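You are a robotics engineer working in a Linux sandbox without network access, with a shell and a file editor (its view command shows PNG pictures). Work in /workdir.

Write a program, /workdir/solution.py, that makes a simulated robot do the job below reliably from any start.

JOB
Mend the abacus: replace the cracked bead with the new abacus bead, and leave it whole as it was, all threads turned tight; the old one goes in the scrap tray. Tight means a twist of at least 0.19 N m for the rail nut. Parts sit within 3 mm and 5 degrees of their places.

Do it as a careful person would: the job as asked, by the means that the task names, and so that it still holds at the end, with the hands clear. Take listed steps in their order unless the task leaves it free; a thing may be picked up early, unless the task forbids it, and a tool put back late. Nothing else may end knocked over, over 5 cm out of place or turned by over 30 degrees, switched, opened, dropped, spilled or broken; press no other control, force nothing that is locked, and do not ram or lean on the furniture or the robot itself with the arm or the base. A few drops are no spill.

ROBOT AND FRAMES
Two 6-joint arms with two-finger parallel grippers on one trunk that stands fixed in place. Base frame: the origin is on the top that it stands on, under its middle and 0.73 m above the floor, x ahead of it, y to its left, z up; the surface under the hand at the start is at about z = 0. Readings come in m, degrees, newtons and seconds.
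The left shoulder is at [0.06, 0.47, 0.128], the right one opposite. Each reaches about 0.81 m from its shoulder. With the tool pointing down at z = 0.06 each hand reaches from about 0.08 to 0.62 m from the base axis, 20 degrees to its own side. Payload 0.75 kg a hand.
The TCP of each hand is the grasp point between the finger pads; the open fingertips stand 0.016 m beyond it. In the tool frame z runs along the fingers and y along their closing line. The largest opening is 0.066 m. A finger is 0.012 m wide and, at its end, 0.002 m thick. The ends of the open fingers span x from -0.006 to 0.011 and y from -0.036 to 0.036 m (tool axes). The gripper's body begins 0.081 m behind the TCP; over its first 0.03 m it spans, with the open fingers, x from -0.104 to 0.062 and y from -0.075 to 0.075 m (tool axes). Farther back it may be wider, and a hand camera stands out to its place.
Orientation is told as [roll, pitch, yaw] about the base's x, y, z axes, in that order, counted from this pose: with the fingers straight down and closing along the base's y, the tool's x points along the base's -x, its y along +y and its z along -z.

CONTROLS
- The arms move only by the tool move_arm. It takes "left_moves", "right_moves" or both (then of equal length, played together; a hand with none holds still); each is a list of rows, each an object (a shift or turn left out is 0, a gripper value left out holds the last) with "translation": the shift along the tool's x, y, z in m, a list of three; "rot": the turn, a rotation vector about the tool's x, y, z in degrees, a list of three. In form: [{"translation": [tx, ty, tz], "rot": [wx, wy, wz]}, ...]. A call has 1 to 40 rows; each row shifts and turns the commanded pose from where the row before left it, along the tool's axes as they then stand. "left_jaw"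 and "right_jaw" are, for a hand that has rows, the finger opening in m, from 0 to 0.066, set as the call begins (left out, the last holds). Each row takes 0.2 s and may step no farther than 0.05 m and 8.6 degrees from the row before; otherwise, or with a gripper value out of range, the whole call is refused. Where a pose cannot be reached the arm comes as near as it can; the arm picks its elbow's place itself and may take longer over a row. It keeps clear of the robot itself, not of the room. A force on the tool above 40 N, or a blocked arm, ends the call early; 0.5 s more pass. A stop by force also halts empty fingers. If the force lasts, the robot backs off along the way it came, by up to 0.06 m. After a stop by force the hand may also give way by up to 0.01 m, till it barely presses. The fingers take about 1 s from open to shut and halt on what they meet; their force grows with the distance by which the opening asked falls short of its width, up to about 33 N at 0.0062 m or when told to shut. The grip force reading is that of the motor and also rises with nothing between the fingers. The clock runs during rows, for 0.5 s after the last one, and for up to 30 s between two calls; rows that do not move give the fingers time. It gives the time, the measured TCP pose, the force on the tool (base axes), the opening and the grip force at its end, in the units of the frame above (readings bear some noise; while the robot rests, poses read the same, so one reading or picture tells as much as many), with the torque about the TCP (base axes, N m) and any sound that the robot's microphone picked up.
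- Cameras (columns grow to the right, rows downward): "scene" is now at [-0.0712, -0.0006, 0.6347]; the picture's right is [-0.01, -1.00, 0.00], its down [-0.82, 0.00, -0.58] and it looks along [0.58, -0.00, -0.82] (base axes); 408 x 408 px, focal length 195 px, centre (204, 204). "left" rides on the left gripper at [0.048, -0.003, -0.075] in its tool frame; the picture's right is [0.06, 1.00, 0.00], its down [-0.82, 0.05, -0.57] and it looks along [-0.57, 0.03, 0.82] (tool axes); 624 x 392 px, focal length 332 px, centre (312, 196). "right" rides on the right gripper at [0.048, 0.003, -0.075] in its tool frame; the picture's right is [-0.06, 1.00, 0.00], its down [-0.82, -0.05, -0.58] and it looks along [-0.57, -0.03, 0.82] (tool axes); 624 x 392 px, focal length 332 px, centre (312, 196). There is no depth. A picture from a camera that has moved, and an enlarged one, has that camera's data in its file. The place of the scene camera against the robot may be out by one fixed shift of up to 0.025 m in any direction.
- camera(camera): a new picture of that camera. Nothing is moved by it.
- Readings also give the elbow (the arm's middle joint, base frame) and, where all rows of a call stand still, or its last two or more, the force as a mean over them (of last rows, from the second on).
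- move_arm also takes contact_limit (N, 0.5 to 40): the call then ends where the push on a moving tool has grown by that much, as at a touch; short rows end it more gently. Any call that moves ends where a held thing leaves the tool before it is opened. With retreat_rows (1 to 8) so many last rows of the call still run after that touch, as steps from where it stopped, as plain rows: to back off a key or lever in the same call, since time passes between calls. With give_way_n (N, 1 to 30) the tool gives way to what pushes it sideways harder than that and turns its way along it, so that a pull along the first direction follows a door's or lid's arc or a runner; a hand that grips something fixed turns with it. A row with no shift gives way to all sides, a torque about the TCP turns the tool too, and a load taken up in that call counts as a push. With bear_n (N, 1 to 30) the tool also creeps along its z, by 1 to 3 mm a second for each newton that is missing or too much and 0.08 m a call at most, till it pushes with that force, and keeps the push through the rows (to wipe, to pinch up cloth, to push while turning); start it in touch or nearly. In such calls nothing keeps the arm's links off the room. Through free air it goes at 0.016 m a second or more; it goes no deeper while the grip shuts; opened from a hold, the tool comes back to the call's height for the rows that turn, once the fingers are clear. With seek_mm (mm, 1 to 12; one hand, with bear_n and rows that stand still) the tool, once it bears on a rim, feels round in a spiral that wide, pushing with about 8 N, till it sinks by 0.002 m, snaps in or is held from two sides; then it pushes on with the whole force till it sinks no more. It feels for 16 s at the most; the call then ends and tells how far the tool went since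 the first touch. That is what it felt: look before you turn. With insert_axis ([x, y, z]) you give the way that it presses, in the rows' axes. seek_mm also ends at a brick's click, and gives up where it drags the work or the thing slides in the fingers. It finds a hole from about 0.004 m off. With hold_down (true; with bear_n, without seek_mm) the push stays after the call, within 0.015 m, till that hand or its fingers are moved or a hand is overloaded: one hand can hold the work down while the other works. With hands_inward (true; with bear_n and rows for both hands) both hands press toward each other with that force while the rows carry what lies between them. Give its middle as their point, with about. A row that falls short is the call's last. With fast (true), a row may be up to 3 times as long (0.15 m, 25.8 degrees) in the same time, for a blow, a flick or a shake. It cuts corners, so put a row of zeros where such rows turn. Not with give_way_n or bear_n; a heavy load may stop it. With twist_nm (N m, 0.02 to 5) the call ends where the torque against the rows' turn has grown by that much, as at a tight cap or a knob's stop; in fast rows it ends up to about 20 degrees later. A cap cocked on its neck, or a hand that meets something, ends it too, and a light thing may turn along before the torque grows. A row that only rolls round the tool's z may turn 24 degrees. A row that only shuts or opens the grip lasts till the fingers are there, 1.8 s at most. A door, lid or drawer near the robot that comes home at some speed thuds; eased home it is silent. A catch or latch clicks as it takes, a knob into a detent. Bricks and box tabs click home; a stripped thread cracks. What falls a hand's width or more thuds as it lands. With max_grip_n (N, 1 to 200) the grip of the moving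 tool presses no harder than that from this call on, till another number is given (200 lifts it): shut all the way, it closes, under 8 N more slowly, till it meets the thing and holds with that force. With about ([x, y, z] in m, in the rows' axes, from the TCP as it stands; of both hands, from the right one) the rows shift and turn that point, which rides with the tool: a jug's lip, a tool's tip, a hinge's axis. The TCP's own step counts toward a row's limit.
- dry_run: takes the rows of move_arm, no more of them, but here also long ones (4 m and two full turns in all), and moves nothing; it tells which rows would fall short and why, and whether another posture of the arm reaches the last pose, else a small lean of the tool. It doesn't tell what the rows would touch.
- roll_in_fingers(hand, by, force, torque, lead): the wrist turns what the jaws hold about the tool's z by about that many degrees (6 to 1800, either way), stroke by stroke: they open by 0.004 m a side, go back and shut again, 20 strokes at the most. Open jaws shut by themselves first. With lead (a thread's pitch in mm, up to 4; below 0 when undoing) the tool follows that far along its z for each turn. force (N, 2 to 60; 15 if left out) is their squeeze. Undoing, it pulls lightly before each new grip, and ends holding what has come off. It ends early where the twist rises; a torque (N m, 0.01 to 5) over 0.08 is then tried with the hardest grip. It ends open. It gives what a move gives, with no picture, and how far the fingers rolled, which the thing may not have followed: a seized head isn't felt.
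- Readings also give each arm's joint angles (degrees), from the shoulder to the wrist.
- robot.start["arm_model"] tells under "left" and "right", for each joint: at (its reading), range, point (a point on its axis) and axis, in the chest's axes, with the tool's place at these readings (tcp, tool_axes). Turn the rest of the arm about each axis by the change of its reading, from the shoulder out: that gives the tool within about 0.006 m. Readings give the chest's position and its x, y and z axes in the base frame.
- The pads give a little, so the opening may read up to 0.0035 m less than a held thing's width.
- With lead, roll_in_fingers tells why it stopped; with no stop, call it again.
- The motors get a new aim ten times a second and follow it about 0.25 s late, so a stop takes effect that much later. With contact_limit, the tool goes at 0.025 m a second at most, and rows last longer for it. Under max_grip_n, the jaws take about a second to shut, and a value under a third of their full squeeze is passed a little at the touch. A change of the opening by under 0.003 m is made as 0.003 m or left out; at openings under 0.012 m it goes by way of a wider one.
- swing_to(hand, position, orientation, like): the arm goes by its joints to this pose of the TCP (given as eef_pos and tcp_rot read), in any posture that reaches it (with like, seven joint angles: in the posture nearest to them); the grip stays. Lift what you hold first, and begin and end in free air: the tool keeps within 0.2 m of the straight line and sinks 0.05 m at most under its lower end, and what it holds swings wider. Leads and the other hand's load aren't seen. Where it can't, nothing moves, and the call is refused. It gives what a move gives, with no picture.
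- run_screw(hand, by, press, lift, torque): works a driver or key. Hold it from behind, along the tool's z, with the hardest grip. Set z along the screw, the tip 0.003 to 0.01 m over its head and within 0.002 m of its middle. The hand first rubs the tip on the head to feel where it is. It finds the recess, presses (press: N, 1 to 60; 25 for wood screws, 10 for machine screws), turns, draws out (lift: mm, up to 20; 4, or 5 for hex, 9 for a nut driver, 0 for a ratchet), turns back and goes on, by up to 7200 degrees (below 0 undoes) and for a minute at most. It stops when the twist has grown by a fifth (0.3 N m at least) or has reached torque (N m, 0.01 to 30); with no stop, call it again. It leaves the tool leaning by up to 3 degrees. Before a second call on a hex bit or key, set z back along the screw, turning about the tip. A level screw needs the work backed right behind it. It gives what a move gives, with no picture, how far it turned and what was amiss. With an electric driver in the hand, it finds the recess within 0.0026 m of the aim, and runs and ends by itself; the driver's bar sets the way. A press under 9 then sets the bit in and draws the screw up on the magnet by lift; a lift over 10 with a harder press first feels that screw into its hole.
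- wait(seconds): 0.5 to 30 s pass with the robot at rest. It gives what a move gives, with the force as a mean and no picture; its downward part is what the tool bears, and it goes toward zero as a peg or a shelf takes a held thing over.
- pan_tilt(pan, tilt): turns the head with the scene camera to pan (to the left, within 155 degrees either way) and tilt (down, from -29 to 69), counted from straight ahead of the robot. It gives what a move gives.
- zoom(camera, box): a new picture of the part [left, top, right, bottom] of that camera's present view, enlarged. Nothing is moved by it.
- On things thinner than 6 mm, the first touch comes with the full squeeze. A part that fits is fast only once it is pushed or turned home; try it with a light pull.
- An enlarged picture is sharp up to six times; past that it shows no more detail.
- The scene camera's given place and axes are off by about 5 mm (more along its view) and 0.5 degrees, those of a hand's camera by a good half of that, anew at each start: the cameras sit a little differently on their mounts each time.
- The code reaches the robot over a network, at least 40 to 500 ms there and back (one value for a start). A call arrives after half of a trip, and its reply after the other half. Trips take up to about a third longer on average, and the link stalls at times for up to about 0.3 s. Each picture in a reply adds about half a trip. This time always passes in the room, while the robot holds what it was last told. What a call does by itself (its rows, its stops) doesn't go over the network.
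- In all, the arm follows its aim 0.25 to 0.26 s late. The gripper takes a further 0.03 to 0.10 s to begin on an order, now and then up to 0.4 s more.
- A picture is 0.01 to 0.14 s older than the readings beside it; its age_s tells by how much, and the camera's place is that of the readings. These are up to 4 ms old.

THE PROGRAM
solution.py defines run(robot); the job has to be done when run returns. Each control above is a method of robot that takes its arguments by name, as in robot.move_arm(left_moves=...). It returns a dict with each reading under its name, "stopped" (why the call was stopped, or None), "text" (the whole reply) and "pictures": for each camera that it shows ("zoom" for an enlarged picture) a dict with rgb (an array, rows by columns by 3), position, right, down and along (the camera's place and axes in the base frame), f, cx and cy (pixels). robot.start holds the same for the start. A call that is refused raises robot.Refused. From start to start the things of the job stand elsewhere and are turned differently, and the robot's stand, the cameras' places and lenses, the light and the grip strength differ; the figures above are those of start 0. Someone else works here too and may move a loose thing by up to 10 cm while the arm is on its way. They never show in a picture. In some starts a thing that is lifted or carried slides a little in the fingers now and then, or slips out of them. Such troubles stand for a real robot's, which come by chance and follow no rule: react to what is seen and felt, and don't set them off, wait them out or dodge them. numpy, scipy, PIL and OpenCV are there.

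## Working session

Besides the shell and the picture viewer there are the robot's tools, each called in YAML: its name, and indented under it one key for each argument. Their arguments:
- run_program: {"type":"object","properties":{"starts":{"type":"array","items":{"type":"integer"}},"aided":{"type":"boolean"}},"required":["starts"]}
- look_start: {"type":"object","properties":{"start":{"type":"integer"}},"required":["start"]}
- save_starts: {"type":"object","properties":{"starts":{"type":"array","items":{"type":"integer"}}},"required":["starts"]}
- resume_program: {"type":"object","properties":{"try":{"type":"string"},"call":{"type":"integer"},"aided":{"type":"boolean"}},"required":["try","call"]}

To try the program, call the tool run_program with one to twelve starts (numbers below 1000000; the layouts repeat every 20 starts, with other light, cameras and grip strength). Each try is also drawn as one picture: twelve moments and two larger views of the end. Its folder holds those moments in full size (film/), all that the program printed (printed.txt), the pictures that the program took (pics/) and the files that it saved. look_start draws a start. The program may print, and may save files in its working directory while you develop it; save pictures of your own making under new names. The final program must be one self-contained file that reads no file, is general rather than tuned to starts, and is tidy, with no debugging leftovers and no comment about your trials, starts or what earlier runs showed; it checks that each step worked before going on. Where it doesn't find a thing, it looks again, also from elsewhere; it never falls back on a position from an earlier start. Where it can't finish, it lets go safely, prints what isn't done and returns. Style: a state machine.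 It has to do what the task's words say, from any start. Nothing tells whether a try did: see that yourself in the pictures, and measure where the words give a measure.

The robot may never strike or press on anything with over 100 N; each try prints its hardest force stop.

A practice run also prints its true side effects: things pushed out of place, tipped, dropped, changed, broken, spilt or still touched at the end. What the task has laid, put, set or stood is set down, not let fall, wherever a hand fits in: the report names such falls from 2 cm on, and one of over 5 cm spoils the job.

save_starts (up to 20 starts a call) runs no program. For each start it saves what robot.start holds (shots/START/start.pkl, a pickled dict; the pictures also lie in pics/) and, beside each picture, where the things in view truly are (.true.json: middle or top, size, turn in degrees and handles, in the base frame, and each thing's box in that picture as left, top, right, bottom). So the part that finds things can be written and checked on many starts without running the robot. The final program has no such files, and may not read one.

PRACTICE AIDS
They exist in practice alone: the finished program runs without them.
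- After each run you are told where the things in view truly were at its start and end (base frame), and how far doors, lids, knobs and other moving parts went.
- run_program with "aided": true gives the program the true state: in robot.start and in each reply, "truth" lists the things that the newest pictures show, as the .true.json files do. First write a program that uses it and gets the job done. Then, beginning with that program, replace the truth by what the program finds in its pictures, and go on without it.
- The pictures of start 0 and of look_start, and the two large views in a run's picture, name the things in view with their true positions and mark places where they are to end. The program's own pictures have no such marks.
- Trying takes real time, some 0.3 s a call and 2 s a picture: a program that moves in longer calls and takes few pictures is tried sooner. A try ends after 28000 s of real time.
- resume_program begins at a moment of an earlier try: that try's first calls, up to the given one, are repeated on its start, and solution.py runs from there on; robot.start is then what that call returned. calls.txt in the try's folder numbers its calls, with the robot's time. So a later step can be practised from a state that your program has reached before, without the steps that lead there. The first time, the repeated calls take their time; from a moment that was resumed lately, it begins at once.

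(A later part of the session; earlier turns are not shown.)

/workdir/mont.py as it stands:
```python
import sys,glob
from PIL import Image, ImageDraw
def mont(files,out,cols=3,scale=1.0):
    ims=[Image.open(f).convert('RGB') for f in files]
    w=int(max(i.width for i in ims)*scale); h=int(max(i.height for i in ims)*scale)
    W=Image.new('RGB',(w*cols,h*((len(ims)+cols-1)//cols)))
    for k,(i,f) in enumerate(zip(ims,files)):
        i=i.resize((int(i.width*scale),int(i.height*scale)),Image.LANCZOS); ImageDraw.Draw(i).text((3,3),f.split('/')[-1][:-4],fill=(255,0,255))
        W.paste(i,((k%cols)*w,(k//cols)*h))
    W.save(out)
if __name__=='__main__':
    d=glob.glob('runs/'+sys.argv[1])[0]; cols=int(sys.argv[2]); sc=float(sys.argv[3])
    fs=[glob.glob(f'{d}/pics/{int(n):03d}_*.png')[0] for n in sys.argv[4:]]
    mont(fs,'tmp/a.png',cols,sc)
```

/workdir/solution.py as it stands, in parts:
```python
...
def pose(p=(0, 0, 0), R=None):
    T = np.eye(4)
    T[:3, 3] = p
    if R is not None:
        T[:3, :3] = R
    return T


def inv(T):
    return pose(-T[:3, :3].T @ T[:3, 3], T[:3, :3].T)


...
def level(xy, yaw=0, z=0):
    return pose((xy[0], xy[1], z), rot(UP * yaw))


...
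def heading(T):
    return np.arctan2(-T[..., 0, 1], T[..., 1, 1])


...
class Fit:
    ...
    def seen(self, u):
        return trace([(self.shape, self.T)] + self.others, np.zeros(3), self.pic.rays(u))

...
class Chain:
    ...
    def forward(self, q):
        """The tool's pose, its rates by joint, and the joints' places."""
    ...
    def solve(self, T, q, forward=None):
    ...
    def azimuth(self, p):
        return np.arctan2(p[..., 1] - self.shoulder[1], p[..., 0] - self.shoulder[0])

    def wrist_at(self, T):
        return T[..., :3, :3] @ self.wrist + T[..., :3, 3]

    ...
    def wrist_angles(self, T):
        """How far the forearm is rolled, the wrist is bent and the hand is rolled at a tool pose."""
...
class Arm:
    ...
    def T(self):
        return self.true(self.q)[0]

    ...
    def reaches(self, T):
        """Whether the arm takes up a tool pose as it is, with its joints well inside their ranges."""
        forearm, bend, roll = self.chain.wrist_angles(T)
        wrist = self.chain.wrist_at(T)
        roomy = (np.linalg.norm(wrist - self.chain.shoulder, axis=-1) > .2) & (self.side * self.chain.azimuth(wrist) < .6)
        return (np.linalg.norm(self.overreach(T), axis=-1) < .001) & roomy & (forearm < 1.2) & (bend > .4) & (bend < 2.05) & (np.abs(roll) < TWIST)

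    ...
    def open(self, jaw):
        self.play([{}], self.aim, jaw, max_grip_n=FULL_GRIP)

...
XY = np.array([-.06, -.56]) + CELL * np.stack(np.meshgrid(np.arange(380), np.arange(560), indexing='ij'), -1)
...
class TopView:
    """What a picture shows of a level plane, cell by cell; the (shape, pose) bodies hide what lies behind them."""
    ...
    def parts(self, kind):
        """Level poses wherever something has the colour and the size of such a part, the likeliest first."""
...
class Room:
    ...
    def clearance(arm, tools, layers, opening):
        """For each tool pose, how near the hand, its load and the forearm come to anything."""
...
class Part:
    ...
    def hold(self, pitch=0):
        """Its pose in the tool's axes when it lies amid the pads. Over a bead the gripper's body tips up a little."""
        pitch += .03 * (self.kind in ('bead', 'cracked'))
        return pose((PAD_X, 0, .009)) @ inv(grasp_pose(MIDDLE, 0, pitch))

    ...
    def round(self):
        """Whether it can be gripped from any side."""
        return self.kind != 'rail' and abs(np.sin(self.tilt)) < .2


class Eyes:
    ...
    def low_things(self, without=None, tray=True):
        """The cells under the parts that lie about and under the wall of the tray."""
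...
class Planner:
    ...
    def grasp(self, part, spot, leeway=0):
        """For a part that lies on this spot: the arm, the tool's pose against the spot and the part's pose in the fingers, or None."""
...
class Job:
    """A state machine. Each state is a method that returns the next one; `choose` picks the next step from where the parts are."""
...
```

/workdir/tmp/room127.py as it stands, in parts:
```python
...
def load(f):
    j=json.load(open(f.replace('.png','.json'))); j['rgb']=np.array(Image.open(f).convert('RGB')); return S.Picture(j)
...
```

View /workdir/tmp/a.png

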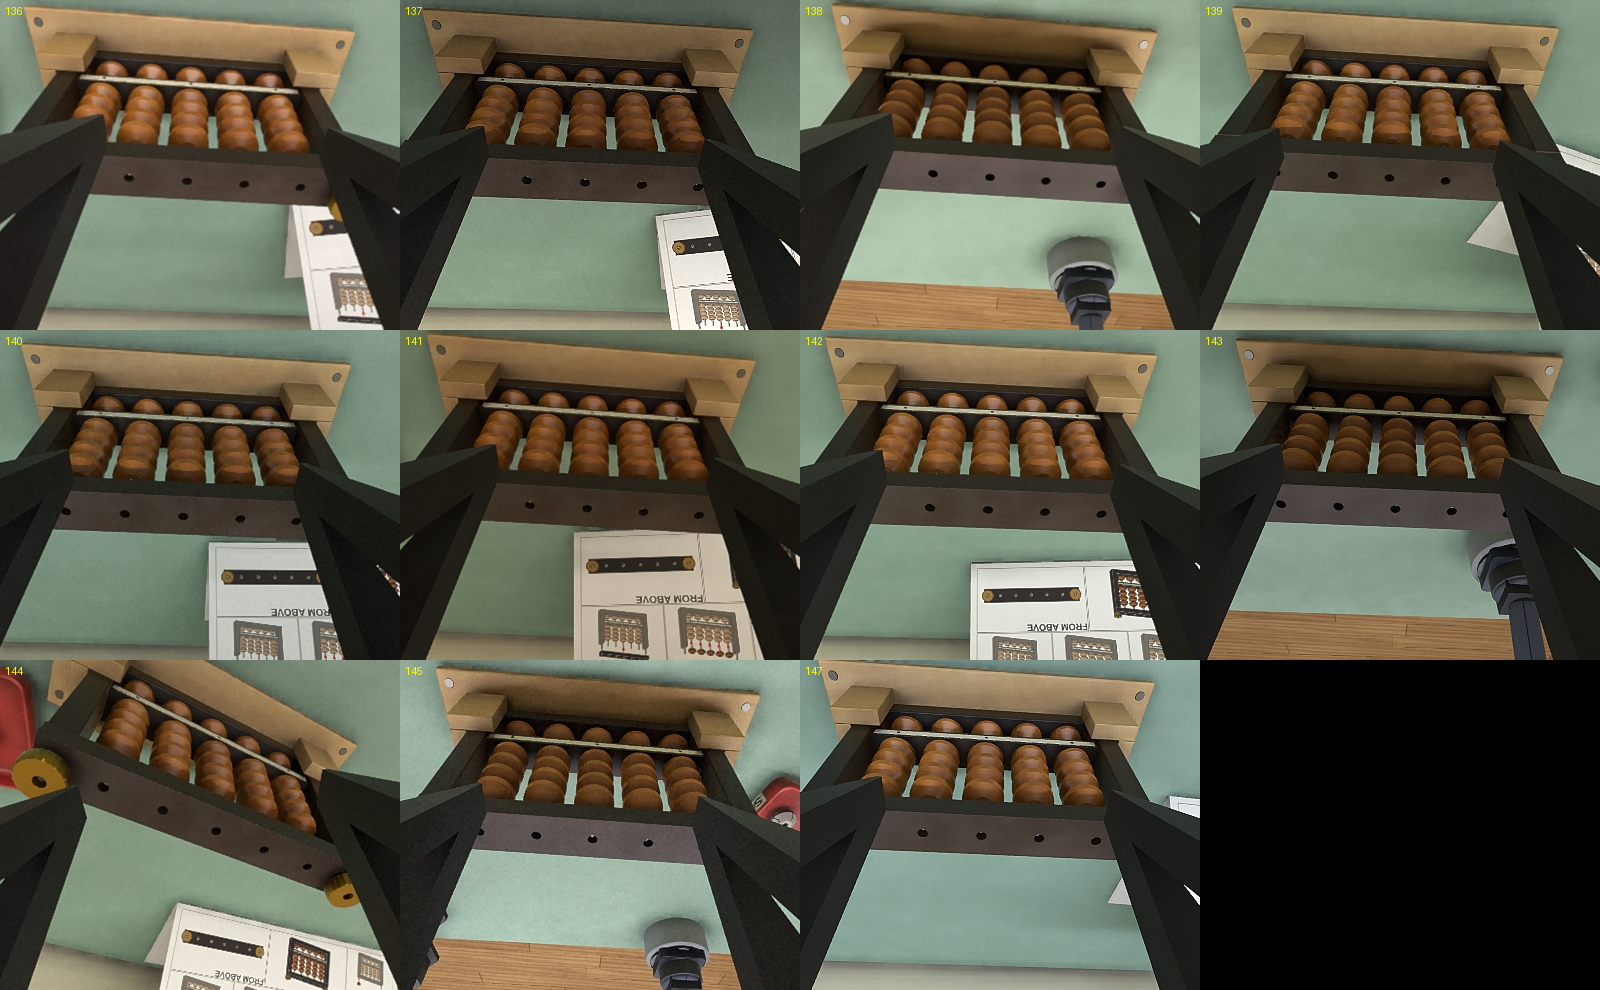

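View /workdir/tmp/b.png

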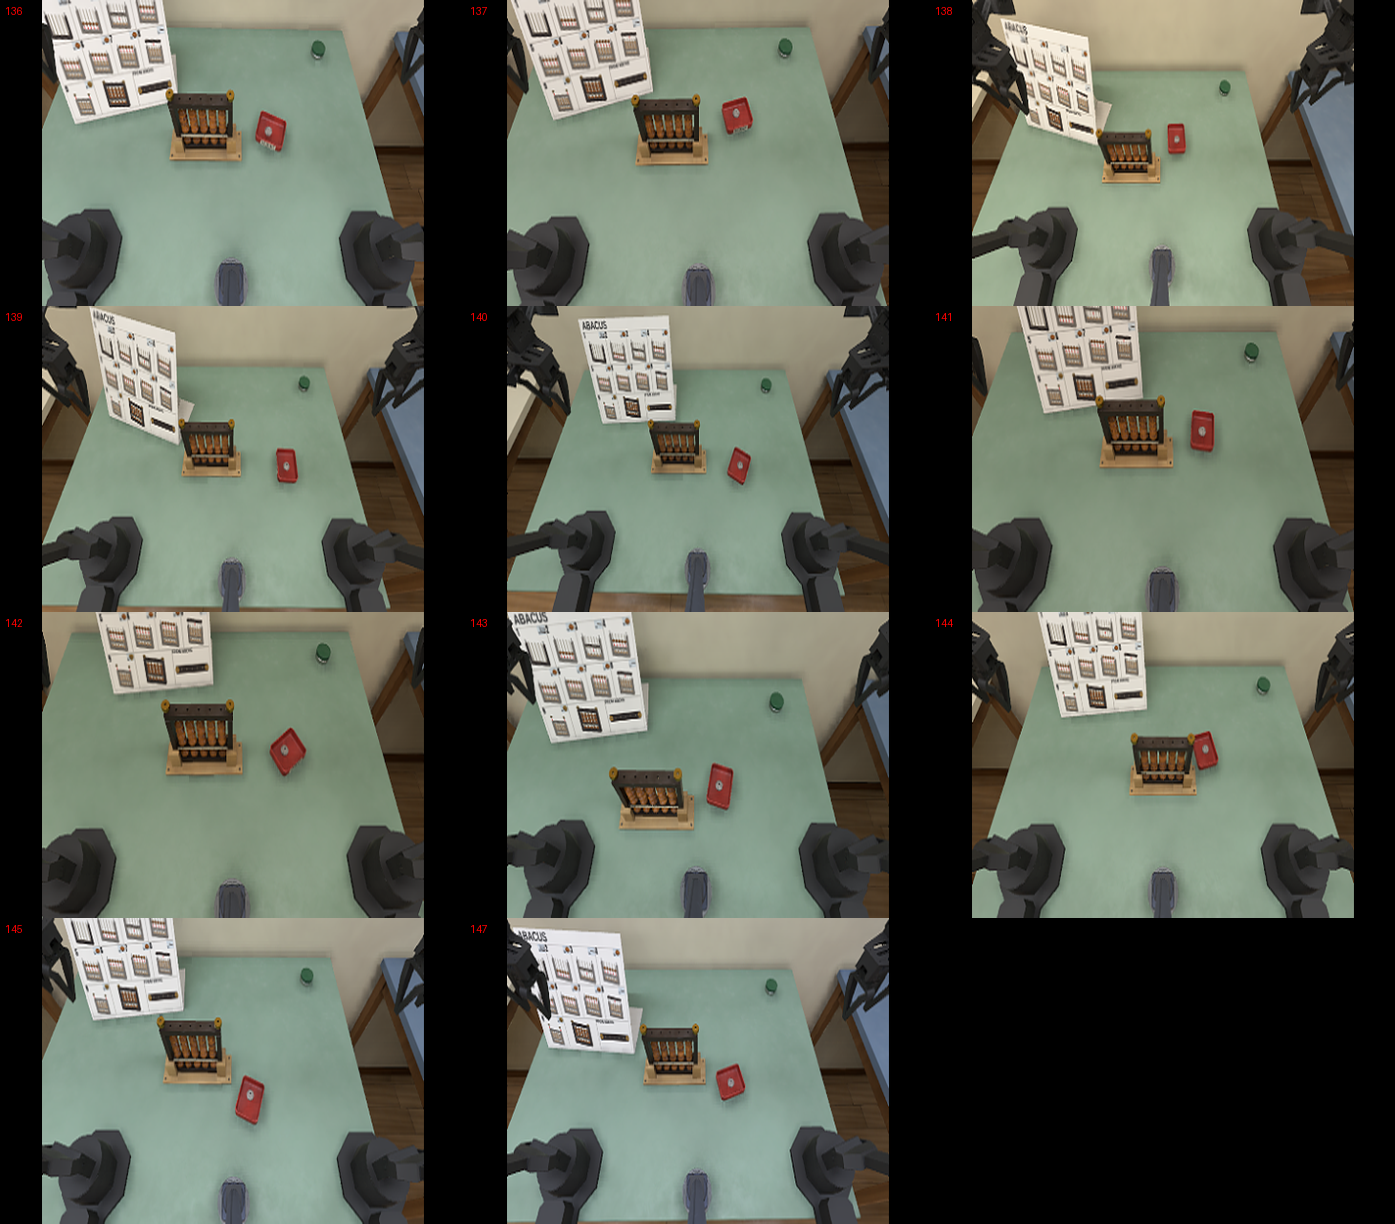

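```bash
cd /workdir; ls runs/031_start146/pics/*.png | tail -42 | tr '\n' ' '; echo; sed -n 385,432p runs/031_start146/calls.txt | tr '\n' ';'; cat tmp/room127.py | head -40; cat tmp/views.py | head -50
```

```text
runs/031_start146/pics/403_left.png runs/031_start146/pics/406_left.png runs/031_start146/pics/413_left.png runs/031_start146/pics/415_left.png runs/031_start146/pics/417_left.png runs/031_start146/pics/419_left.png runs/031_start146/pics/423_left.png runs/031_start146/pics/425_left.png runs/031_start146/pics/427_left.png runs/031_start146/pics/432_left.png runs/031_start146/pics/440_left.png runs/031_start146/pics/442_left.png runs/031_start146/pics/444_left.png runs/031_start146/pics/446_left.png runs/031_start146/pics/448_left.png runs/031_start146/pics/450_scene.png runs/031_start146/pics/451_zoom.png runs/031_start146/pics/452_zoom.png runs/031_start146/pics/453_zoom.png runs/031_start146/pics/455_left.png runs/031_start146/pics/457_left.png runs/031_start146/pics/459_left.png runs/031_start146/pics/461_left.png runs/031_start146/pics/464_right.png runs/031_start146/pics/466_right.png runs/031_start146/pics/469_right.png runs/031_start146/pics/471_right.png runs/031_start146/pics/473_right.png runs/031_start146/pics/476_left.png runs/031_start146/pics/479_right.png runs/031_start146/pics/483_left.png runs/031_start146/pics/485_left.png runs/031_start146/pics/487_left.png runs/031_start146/pics/489_left.png runs/031_start146/pics/492_right.png runs/031_start146/pics/495_left.png runs/031_start146/pics/497_left.png runs/031_start146/pics/499_left.png runs/031_start146/pics/502_left.png runs/031_start146/pics/504_left.png runs/031_start146/pics/506_left.png runs/031_start146/pics/508_left.png 
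385 593.8 s move_arm;386 593.9 s camera;387 596.0 s move_arm;388 597.0 s wait;389 598.2 s wait;390 599.6 s move_arm;391 601.0 s move_arm;392 601.8 s swing_to;393 603.4 s move_arm;394 603.5 s camera;395 607.9 s move_arm;396 608.0 s camera;397 613.7 s move_arm;398 613.8 s camera;399 615.2 s move_arm;400 615.4 s camera;401 617.1 s move_arm;402 617.2 s camera;403 619.3 s move_arm;404 619.5 s camera;405 619.6 s zoom;406 619.8 s zoom;407 620.0 s zoom;408 627.0 s move_arm;409 627.1 s camera;410 630.1 s move_arm;411 630.3 s camera;412 633.3 s move_arm;413 633.4 s camera;414 635.6 s move_arm;415 635.8 s camera;416 639.9 s move_arm;417 643.9 s move_arm;418 644.0 s camera;419 647.5 s move_arm;420 647.6 s camera;421 653.3 s move_arm;422 653.4 s camera;423 662.3 s move_arm;424 662.4 s camera;425 666.4 s move_arm;426 666.5 s camera;427 672.1 s move_arm;428 674.4 s move_arm;429 674.5 s camera;430 677.5 s move_arm;431 680.4 s move_arm;432 680.5 s camera;import sys, json, glob; sys.path.insert(0,'.')
import numpy as np, cv2
from PIL import Image
import solution as S
def load(f):
    j=json.load(open(f.replace('.png','.json'))); j['rgb']=np.array(Image.open(f).convert('RGB')); return S.Picture(j)
if __name__=='__main__':
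    out=[]
    for n in ('290_left','301_left','310_left','319_left','308_left','299_left'):
        p=load(f'runs/027_start127/pics/{n}.png')
        im=p.rgb.astype(np.uint8).copy(); im[p.green>.5]=(im[p.green>.5]*.4+[0,150,0]).astype(np.uint8)
        Image.fromarray(im).save(f'tmp/g_{n}.png'); out.append(f'tmp/g_{n}.png')
    from mont import mont; mont(out,'tmp/a.png',3,.8)
import sys,pickle; sys.path.insert(0,'.')
from solution import *
class R:
    class Refused(Exception): pass
    def __init__(s, n): s.start = pickle.load(open(f'shots/{n}/start.pkl','rb'))
for n, c in [(0,(.338,.1)),(3,(.188,.15)),(4,(.288,0)),(12,(.238,.05)),(14,(.188,.1)),(5,(.338,.15))]:
    job = Job(R(n)); job.belief.x[:3] = *c, -np.pi/2
    eyes, plan, arm = job.eyes, job.plan, job.arms[0]
    for name,part in [('t1',eyes.beads[0,1]),('t2',eyes.beads[0,2]),('t3',eyes.beads[0,3]),('rail',eyes.rail),('near',eyes.nuts[0]),('far',eyes.nuts[1])]:
        home=eyes.home(part)[:3,3]; o=[]
        for d in (.19,.23,.27,.31):
            v=plan.viewpoints(arm,home,d,(.3,.1)); sk=[round(abs(np.cos(heading(T)-heading(job.belief.abacus)))/.45) for T in v]
            o.append('%.2f:%d/%d/%d'%(d,sk.count(0),sk.count(1),sk.count(2)))
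        print(n,name,*o)
```

```bash
cd /workdir; python3 -c "
from mont import mont
p='runs/031_start146/pics/'
mont([p+n+'.png' for n in ['432_left','440_left','442_left','444_left','446_left','448_left','450_scene','452_zoom','455_left','457_left','459_left','461_left']],'tmp/a.png',3,.8)
"
```

```text
(no output)
```

View /workdir/tmp/a.png

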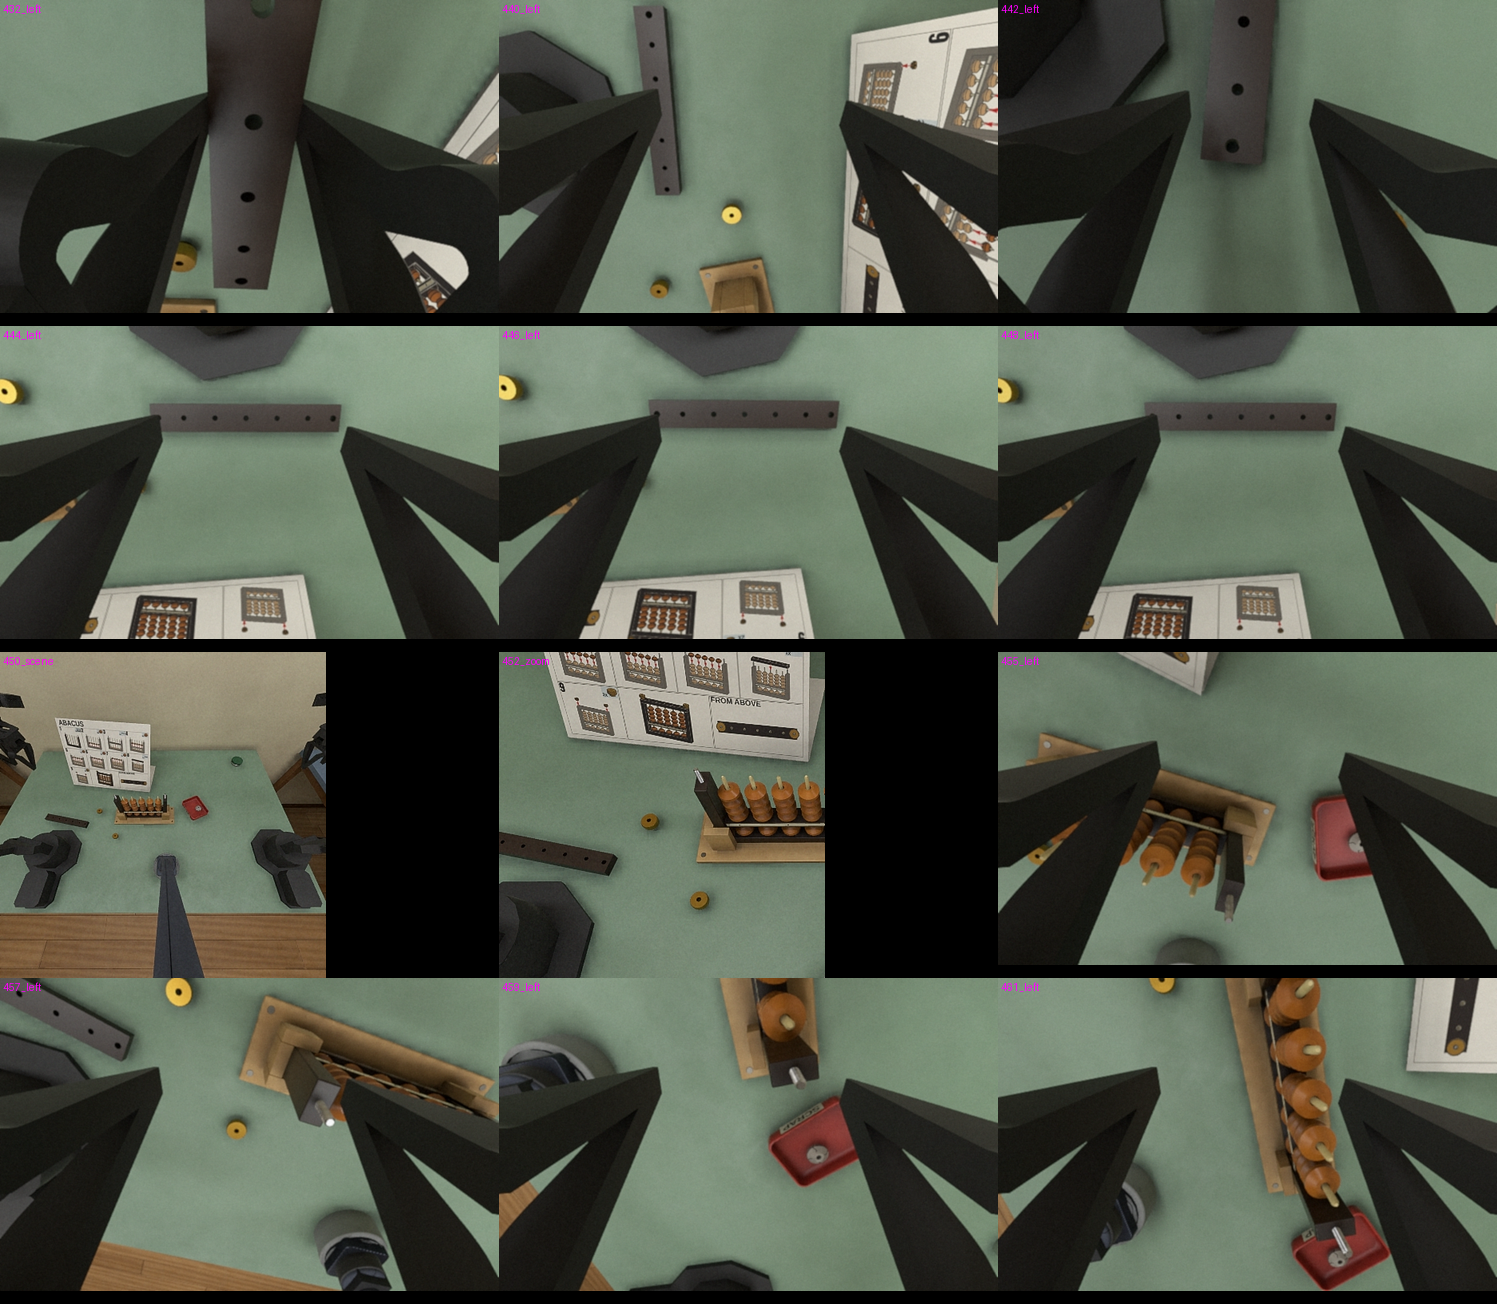

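```bash
cd /workdir; ls shots | tr '\n' ' '; cat > tmp/rail146.py <<'EOF'
import sys,pickle; sys.path.insert(0,'.'); sys.path.insert(0,'tmp')
from solution import *
from room127 import load
for n in ('440_left','442_left','444_left','448_left','452_zoom','450_scene'):
    p=load(f'runs/031_start146/pics/{n}.png')
    v=TopView(p,p.told,[],.009)
    print(n,p.told[:3,3].round(3),[(T[:2,3].round(3),round(np.degrees(heading(T)))) for T in v.parts('rail')])
p=load('runs/031_start146/pics/450_scene.png')
v=TopView(p,p.told,[],0)
im=(np.dstack([v.green,v.green,v.green])*v.seen[...,None]*255).astype(np.uint8)
sh=np.array([.06,.47])
im[np.abs(np.linalg.norm(XY-sh,axis=2)-.1)<.0015]=(255,0,0)
ims=[im]
for n in ('440_left','444_left','442_left'):
    p=load(f'runs/031_start146/pics/{n}.png'); v=TopView(p,p.told,[],0)
    im=(np.dstack([v.green*.8+.2]*3)*v.seen[...,None]*255).astype(np.uint8)
    im[np.abs(np.linalg.norm(XY-sh,axis=2)-.1)<.0015]=(255,0,0); ims.append(im)
from PIL import Image
Image.fromarray(np.hstack([i[::-1,::-1][100:,:300] for i in ims])).resize((1600,373)).save('tmp/a.png')
EOF
python3 tmp/rail146.py; python3 -c "
import pickle
s=pickle.load(open('shots/6/start.pkl','rb'))
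import numpy as np
m=s['arm_model']['left']
for k in m: print(k,np.round(m[k],3).tolist())
"
```

```text
0 1 10 11 12 13 14 15 16 17 18 19 2 3 4 5 6 7 8 9 440_left [0.315 0.487 0.319] [(array([0.212, 0.463]), 80)]
442_left [0.193 0.362 0.151] []
444_left [0.188 0.467 0.319] [(array([0.207, 0.462]), 80)]
448_left [0.188 0.471 0.318] [(array([0.207, 0.464]), 80)]
452_zoom [-0.082  0.     0.624] [(array([0.21 , 0.447]), 76)]
450_scene [-0.082  0.     0.624] [(array([0.212, 0.457]), 80)]
at [5.11, -1.61, 0.0, 85.94, -0.01, 96.92, 5.01]
range [[-175.0, 175.0], [-104.0, 70.0], [0.0, 0.0], [2.0, 178.0], [-175.0, 175.0], [-105.0, 126.0], [-175.0, 175.0]]
point [[0.06, 0.47, -0.048], [0.06, 0.47, 0.0], [0.06, 0.47, 0.0], [0.111, 0.465, 0.302], [0.309, 0.448, 0.321], [0.408, 0.439, 0.331], [0.406, 0.439, 0.226]]
axis [[0.0, 0.0, -1.0], [0.089, 0.996, 0.0], [0.0, 0.0, 0.0], [0.089, 0.996, 0.0], [-0.991, 0.089, -0.099], [0.089, 0.996, 0.0], [0.022, -0.002, 1.0]]Traceback (most recent call last):
  File "<string>", line 6, in <module>
    for k in m: print(k,np.round(m[k],3).tolist())
                        ~~~~~~~~^^^^^^^^
    return _wrapfunc(a, 'round', decimals=decimals, out=out)
    return _wrapit(obj, method, *args, **kwds)
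    result = getattr(arr, method)(*args, **kwds)
numpy._core._exceptions._UFuncOutputCastingError: Cannot cast ufunc 'multiply' output from dtype('float64') to dtype('bool') with casting rule 'same_kind'
```

View /workdir/tmp/a.png

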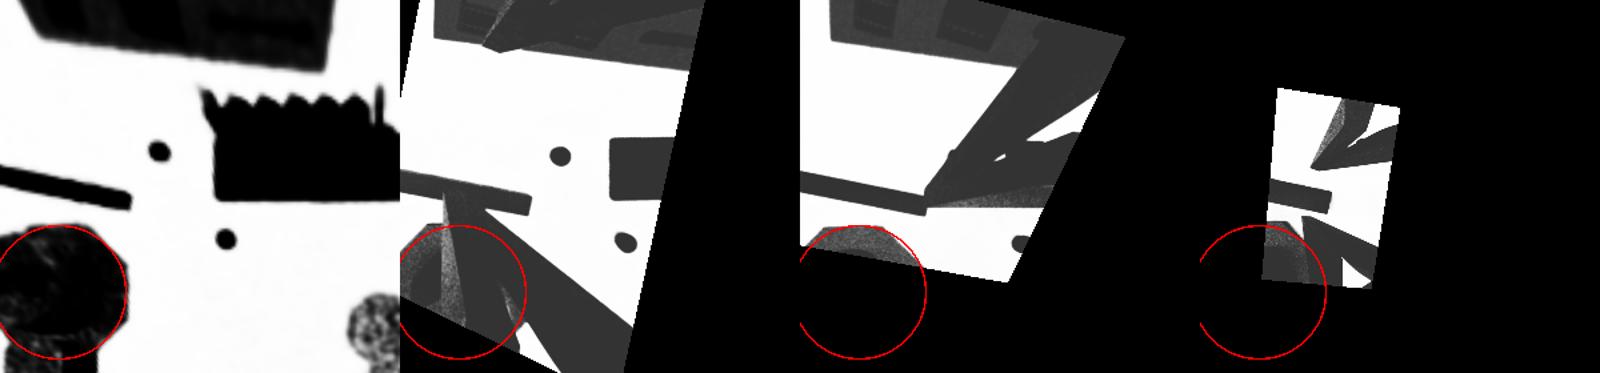

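```bash
cd /workdir; cat > tmp/rail146b.py <<'EOF'
import sys,pickle; sys.path.insert(0,'.')
from solution import *
class R:
    class Refused(Exception): pass
    def __init__(s, n): s.start = pickle.load(open(f'shots/{n}/start.pkl','rb'))
job=Job(R(6)); job.belief.x[:3]=.238,.1,-np.pi/2
eyes,plan,arm=job.eyes,job.plan,job.arms[0]
print(arm.chain.shoulder, arm.chain.upper, arm.chain.fore, arm.chain.wrist)
rail=eyes.rail; rail.where='lying'; rail.arm=arm; rail.T=level((.207,.463),np.radians(80)); rail.sure=True
print(plan.grasp(rail,rail.T))
layers=[(h,a) for h,a in job.room.layers(eyes.low_things(rail))]
for yaw in (0,np.pi):
  for shift in (0,-.04,.04,-.08,.08):
    o=[]
    for pitch in (-.35,0,.35):
        T=rail.T@pose((shift,0,0))@level((0,0),yaw)@inv(rail.hold(pitch))
        w=arm.chain.wrist_at(T); f,b,r=arm.chain.wrist_angles(T)
        c=job.room.clearance(arm,[T],layers,.044)[0]
        o.append('d%.3f az%5.2f f%.2f b%.2f r%5.2f c%6.3f %s'%(np.linalg.norm(w-arm.chain.shoulder),arm.chain.azimuth(w),f,b,r,c,'R' if arm.reaches(T) else '-'))
    print('%.1f %5.2f'%(yaw,shift),' | '.join(o))
T=rail.T@inv(rail.hold(0)); q=arm.chain.solve(T,arm.q); print(np.degrees(q), arm.chain.forward(q)[2])
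EOF
python3 tmp/rail146b.py; python3 -c "
from PIL import Image
im=Image.open('runs/031_start146/pics/450_scene.png').crop((0,180,140,330)).resize((840,900),Image.LANCZOS); im.save('tmp/a.png')"
```

```text
[0.0599 0.47   0.1279] 0.3058995423337537 0.2999516794418728 [-4.57167820e-05 -7.82518890e-05 -1.99744767e-01]
None
0.0  0.00 d0.189 az 0.39 f0.37 b0.93 r 0.75 c 0.000 - | d0.173 az-0.03 f0.00 b0.80 r 1.43 c 0.000 - | d0.173 az-0.51 f0.43 b0.89 r 2.21 c-0.000 -
0.0 -0.04 d0.173 az 0.17 f0.43 b0.88 r 0.92 c 0.000 - | d0.172 az-0.31 f0.00 b0.80 r 1.70 c-0.002 - | d0.189 az-0.73 f0.37 b0.93 r 2.38 c 0.000 -
0.0  0.04 d0.211 az 0.56 f0.32 b0.96 r 0.62 c 0.000 R | d0.182 az 0.22 f0.00 b0.79 r 1.18 c 0.000 - | d0.166 az-0.25 f0.49 b0.82 r 2.00 c-0.002 -
0.0 -0.08 d0.165 az-0.09 f0.49 b0.81 r 1.13 c-0.003 - | d0.181 az-0.56 f0.00 b0.79 r 1.96 c 0.000 - | d0.211 az-0.91 f0.32 b0.97 r 2.52 c 0.000 R
0.0  0.08 d0.238 az 0.69 f0.27 b0.99 r 0.52 c 0.003 - | d0.199 az 0.43 f0.00 b0.77 r 0.97 c 0.000 - | d0.168 az 0.02 f0.53 b0.73 r 1.78 c 0.000 -
3.1  0.00 d0.173 az-0.53 f0.43 b0.89 r-0.91 c 0.000 - | d0.172 az-0.06 f0.00 b0.80 r-1.68 c-0.002 - | d0.187 az 0.37 f0.37 b0.93 r-2.37 c 0.000 -
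3.1 -0.04 d0.190 az-0.75 f0.37 b0.93 r-0.74 c 0.000 - | d0.173 az-0.33 f0.00 b0.80 r-1.41 c-0.002 - | d0.172 az 0.14 f0.43 b0.88 r-2.20 c 0.000 -
3.1  0.04 d0.165 az-0.28 f0.49 b0.82 r-1.12 c-0.004 - | d0.180 az 0.20 f0.00 b0.79 r-1.94 c 0.000 - | d0.209 az 0.55 f0.32 b0.97 r-2.51 c 0.000 R
3.1 -0.08 d0.213 az-0.92 f0.31 b0.96 r-0.61 c 0.000 R | d0.183 az-0.58 f0.00 b0.79 r-1.16 c 0.000 - | d0.165 az-0.12 f0.49 b0.81 r-1.98 c-0.002 -
3.1  0.08 d0.167 az-0.00 f0.53 b0.73 r-1.34 c 0.000 - | d0.197 az 0.41 f0.00 b0.77 r-2.16 c 0.000 - | d0.236 az 0.68 f0.27 b1.00 r-2.61 c 0.000 -
[ 1.92400816e+00 -2.40112646e+01  1.58166355e+02  6.11345573e-02
  4.58572416e+01  8.18463285e+01] [[ 0.0599      0.47        0.0799    ]
 [ 0.0599      0.47        0.1279    ]
 [-0.00774958  0.47222841  0.42621711]
 [ 0.1356714   0.46743604  0.28694749]
 [ 0.20730674  0.46499245  0.21724479]
 [ 0.20735078  0.46499308  0.11252126]]
```

View /workdir/tmp/a.png

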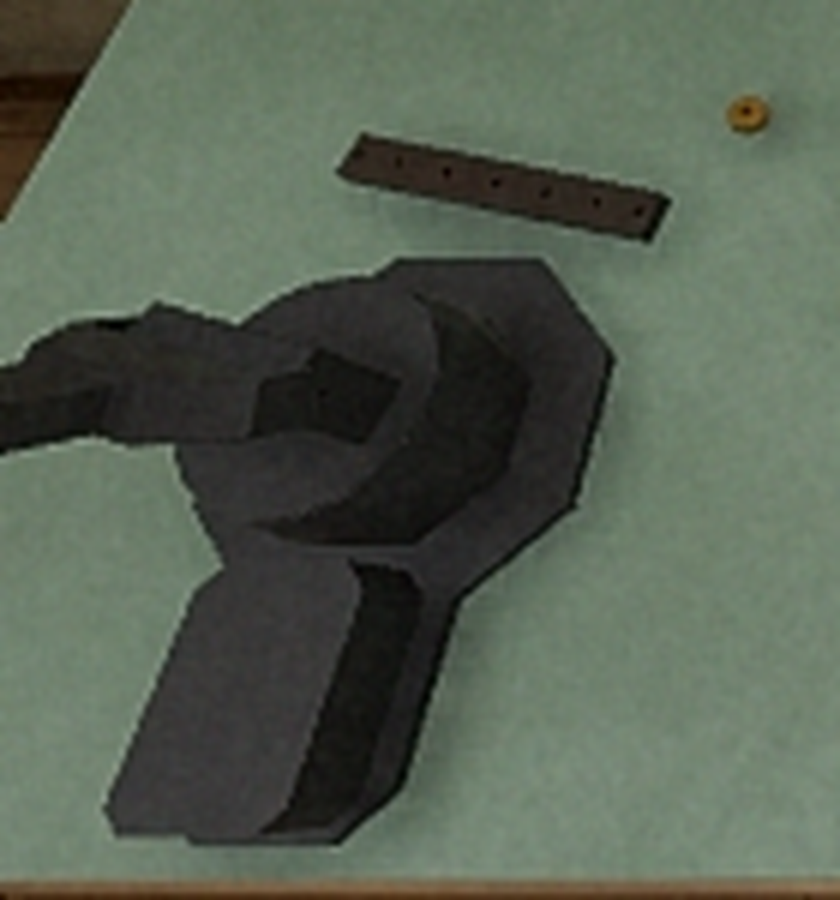

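```bash
cd /workdir; ls tmp/*.py; cat src/x_drop.py; cat src/z_debug.py | head -70; nproc
```

```text
tmp/b_old.py
tmp/ba.py
tmp/bl.py
tmp/c.py
tmp/chk.py
tmp/cls.py
tmp/col.py
tmp/cover.py
tmp/crop.py
tmp/d2.py
tmp/det.py
tmp/dims.py
tmp/e1.py
tmp/e2.py
tmp/e22.py
tmp/e22b.py
tmp/e22c.py
tmp/e23.py
tmp/e23b.py
tmp/ed.py
tmp/err.py
tmp/f.py
tmp/f127.py
tmp/fing.py
tmp/fing2.py
tmp/fp.py
tmp/fr.py
tmp/jit.py
tmp/k.py
tmp/kp.py
tmp/lie.py
tmp/lie2.py
tmp/lie3.py
tmp/nm.py
tmp/nutp.py
tmp/plan.py
tmp/plan2.py
tmp/prof.py
tmp/rail146.py
tmp/rail146b.py
tmp/reach.py
tmp/ride.py
tmp/ride2.py
tmp/rise.py
tmp/rise2.py
tmp/room127.py
tmp/set.py
tmp/sim.py
tmp/sim2.py
tmp/sim3.py
tmp/t1.py
tmp/t2.py
tmp/t3.py
tmp/views.py


class Trial(Job):
    """Development only: every part is let fall once on its way off and once on its way back."""
    def __init__(self, robot):
        super().__init__(robot)
        self.dropped = set(); self.rng = np.random.default_rng(int(abs(robot.start['left_eef_pos'][0]) * 1e4) + 7)

    def travel(self, T, jaw=None):
        arm = self.arm; part = arm.load
        key = part and (id(part), self.cracked.where == 'tray')
        if part and key not in self.dropped and not self.trouble:
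            self.dropped.add(key); self.stops -= 1
            way = self.plan.route(arm, T)
            k = 0 if self.rng.random() < .2 or len(way) < 5 else self.rng.integers(1, len(way) - 2)
            if k: arm.follow(way[:k])
            LOG('DROP', part.name, k, len(way), _mm((arm.T @ arm.hold)[:3, 3]).round(), 'abacus axes', _mm((inv(self.belief.abacus) @ arm.T @ arm.hold)[:3, 3]).round())
            arm.load = None
            arm.follow(way[k:k + 2] if k else [arm.T], part.width + .012)
            arm.load = part
            arm.shut()
            raise Stopped('dropped')
        super().travel(T, jaw)

    def fail(self, trouble):
        part = self.part
        LOG('FAIL', trouble, part and (part.where, part.T is not None and _mm(part.T[:3, 3]), part.tilt)); print('FAIL %.0f' % _D['t'], trouble)
        if part and part.where in ('lost', 'lying') and part.kind != 'rail' and self.stops < 30:
            part.where = 'tray' if part is self.cracked else 'gone'
            self.assembly = [p for p in self.assembly if p is not part]
            return self.choose
        return super().fail(trouble)

    def screw_on(self):
        self.part.where = 'abacus'; self.arm.line(raised(self.arm.T, .03))
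        return self.choose

    def check(self):
        return self.finish


def run(robot):
    _D['log'] = open('log.txt', 'w'); _D['job'] = job = Trial(_Spy(robot)); _D['cap'] = 1600
    try: job.run()
    except Exception: LOG(traceback.format_exc()); print(traceback.format_exc()[-500:])
    finally: _save()
    print('t %.0f drops %d stops %d' % (_D['t'], len(job.dropped), job.stops))


# ================= development only: logging layer
import pickle, traceback, time as _time
np.set_printoptions(precision=2, suppress=True, linewidth=220)
_D = dict(t=0, n=0, log=None, pics=[], job=None, calls=0, recs=[])
def LOG(*a):
    if _D['log']: _D['log'].write('%6.1f ' % _D['t'] + ' '.join(str(x) for x in a) + '\n'); _D['log'].flush()
def _wrap(cls, name, after=None, before=None):
    f = getattr(cls, name)
    def g(self, *a, **k):
        if before: before(self, *a, **k)
        r = f(self, *a, **k)
        if after: after(self, r, *a, **k)
        return r
    g.__name__ = name; setattr(cls, name, g)
def _mm(v): return np.asarray(v) * 1000
def _g(d): return '%s %s' % (_mm(d[:3]), np.degrees(d[3:]))
def _flush():
    for pic in _D['pics']:
        im = np.where(pic.blind[..., None], pic.rgb * .7 + [0, 0, 50], pic.rgb).astype(np.uint8)
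        for u, good in pic.marks.values():
            for a, ok in zip(u.round().astype(int), good):
                if 0 <= a[0] < im.shape[1] and 0 <= a[1] < im.shape[0]: cv2.circle(im, tuple(a.tolist()), 1, (0, 255, 255) if ok else (255, 0, 255), -1)
        cv2.imwrite('v%03d.jpg' % pic.n, im[..., ::-1], [cv2.IMWRITE_JPEG_QUALITY, 88])
    _D['pics'] = []
def _pic(self, r, *a, **k):
    if len(_D['pics']) > 3: _flush()
    _D['n'] += 1; self.n = _D['n']; self.marks = {}; _D['pics'].append(self)
_wrap(Picture, '__init__', _pic)
def _refined(self, r, *a, **k):
    P, N, C = self.visible_edges(4)
    if len(P) >= 12:
        u = self.pic.pixels(apply(self.T, P)); o, s = self.pic.edges(u, N, C, 2)
        self.pic.marks[len(self.shape.bands) > 20] = (u, (np.abs(o) < 1.2) & (s > 3))
    LOG('      fit v%03d n%d %.2f %d' % (self.pic.n, len(self.shape.bands), self.share, self.count), _g(self.offset))
_wrap(Fit, 'refine', _refined)
_wrap(Fit, 'likeness', lambda s, r: LOG('      like %.2f' % r))
def _shot(s, r): _D['recs'].append((r.n, s.hand, r.told, s.mount, s.width, s.T, s.belief.abacus, s.hold, s.load and s.load.kind, [(p.kind, p.where, p.home, p.rise, p.T, p.tilt) for p in _D['job'].eyes.parts]))
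_wrap(Arm, 'picture', _shot)
def _read(s, r, reply):
    _D['t'] = reply.get('time_s', 0); _D['last'] = reply
    if _D['t'] > _D.get('cap', 1350): raise RuntimeError('time cap')
    if reply.get('stopped'): LOG('   STOP', reply['stopped'], 'w', s.width)
    for l in reply.get('text', '').split('\n'):
        if 'sound' in l or 'short' in l: LOG('   TEXT', l[:200])
_wrap(Arm, 'read', _read)
def _lag(s):
    lag = s.aim - s.q - s.sag(s.q) + s.bias - s._b
    return 'lag%.0f' % (1000 * np.linalg.norm(s.chain.forward(s.q)[1][:3] @ (lag - np.clip(lag, -FRICTION, FRICTION))))
def _settle0(s, T, *a, **k): s._b = s.bias; s._m = s.miss(s.within_reach(T))[0]; s._t = _D['t']
_wrap(Arm, 'settle', lambda s, r, T, *a, **k: LOG('    settle', _lag(s), '%.1fs' % (_D['t'] - s._t), _mm(s._m[:3]), '->', _g(s.miss(s.within_reach(T))[0])), _settle0)
_wrap(Arm, 'line', lambda s, r, T, *a, **k: LOG('    line', _mm(T[:3, 3]).round(), 'miss', _g(s.miss(s.within_reach(T))[0])))
_wrap(Arm, 'shut', lambda s, r, *a: LOG('    shut', a, 'w', s.width, 'z %.1f' % (1000 * s.T[2, 3])))
_wrap(Arm, 'roll', lambda s, r, a: LOG('    roll %.0f z %.1f J6 %.0f tw %.2f' % (np.degrees(a), 1000 * s.T[2, 3], np.degrees(s.q[5]), s.twist)))
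_wrap(Arm, 'wring', lambda s, r, *a: LOG('    wring %.2f' % r, 'w', s.width, _mm((s.T - s._T0)[:3, 3])), lambda s, *a: setattr(s, '_T0', s.T))
_wrap(Arm, 'slide_in', lambda s, r, T: LOG('    slide', r, '%.1fs' % (_D['t'] - s._t), _mm(s._m[:3]), '->', _g(s.miss(s.within_reach(T))[0])), _settle0)
_wrap(Arm, 'pass_height', lambda s, r, h, w: (not r) and LOG('    pass_height failed', h, w))
_wrap(Arm, 'set_aim', lambda s, r: LOG('    set_aim', np.degrees(s.bias)))
_wrap(Job, 'travel', lambda s, r, T, *a: LOG('   travel', s.arm.hand, _mm(T[:3, 3]).round(), 'yaw %.0f lean %.0f' % (np.degrees(heading(T)), np.degrees(np.arccos(min(1, -s.arm.T[2, 2])))), 'top %.0f' % (1000 * s._top), 'miss', _mm(s.arm.miss(s.arm.within_reach(T))[0][:3])))
_wrap(Planner, 'route', lambda s, r, *a: setattr(_D['job'], '_top', max(W[2, 3] for W in r)))
_wrap(Planner, 'grasp', lambda s, r, part, spot, **k: spot is part.T and LOG('    grasp', part.name, k, _mm(part.T[:3, 3]), 'tilt %.0f' % np.degrees(part.tilt), r and (r[0].hand, 'lean %.0f' % np.degrees(np.arccos(-r[1][2, 2])), _mm(r[1][:3, 3]))))
_wrap(Eyes, 'gauge', lambda s, r, arm, pic: LOG('    gauge', r, _g(gap(arm.hold, arm.load.hold()))))
_wrap(Eyes, 'sight', lambda s, r, *a: LOG('    sight', r, _mm(s.belief.x[:2]), '%.2f' % np.degrees(s.belief.x[2])))
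_wrap(Eyes, 'find_on_stud', lambda s, r, arm, pic, nut: LOG('    stud', r, _mm((inv(s.belief.abacus) @ nut.T)[:3, 3] - nut.home)))
_wrap(Eyes, 'find_on_abacus', lambda s, r, arm, pic, part: LOG('    on_abacus', part.where, _mm(part.T[:3, 3])))
_wrap(Eyes, 'load_on_frame', lambda s, r, arm: LOG('    on_frame', None if r is None else (_mm(r[:3, 3]), _mm(apply(r, arm.load.spine[[0, -1]])[:, 2])), 'belief', _mm((inv(s.belief.abacus) @ arm.T @ arm.hold)[:3, 3])))
_wrap(Eyes, 'find_lying', lambda s, r, arm, part: LOG('    lying', r, _mm(part.T[:3, 3]), 'yaw %.1f tilt %.0f' % (np.degrees(heading(part.T)), np.degrees(part.tilt))))
_wrap(Eyes, 'redness', lambda s, r, *a: LOG('    redness', len(r), sorted((round(float(v), 2), k) for k, v in r.items())[:3]))
_wrap(Eyes, 'scan', lambda s, r, *a: LOG('    scan v%03d tray' % _D['n'], None if s.tray is None else _mm(s.tray[:2, 3]), [(p.name, _mm(p.T[:2, 3])) for p in s.those('lying')]))
2
```

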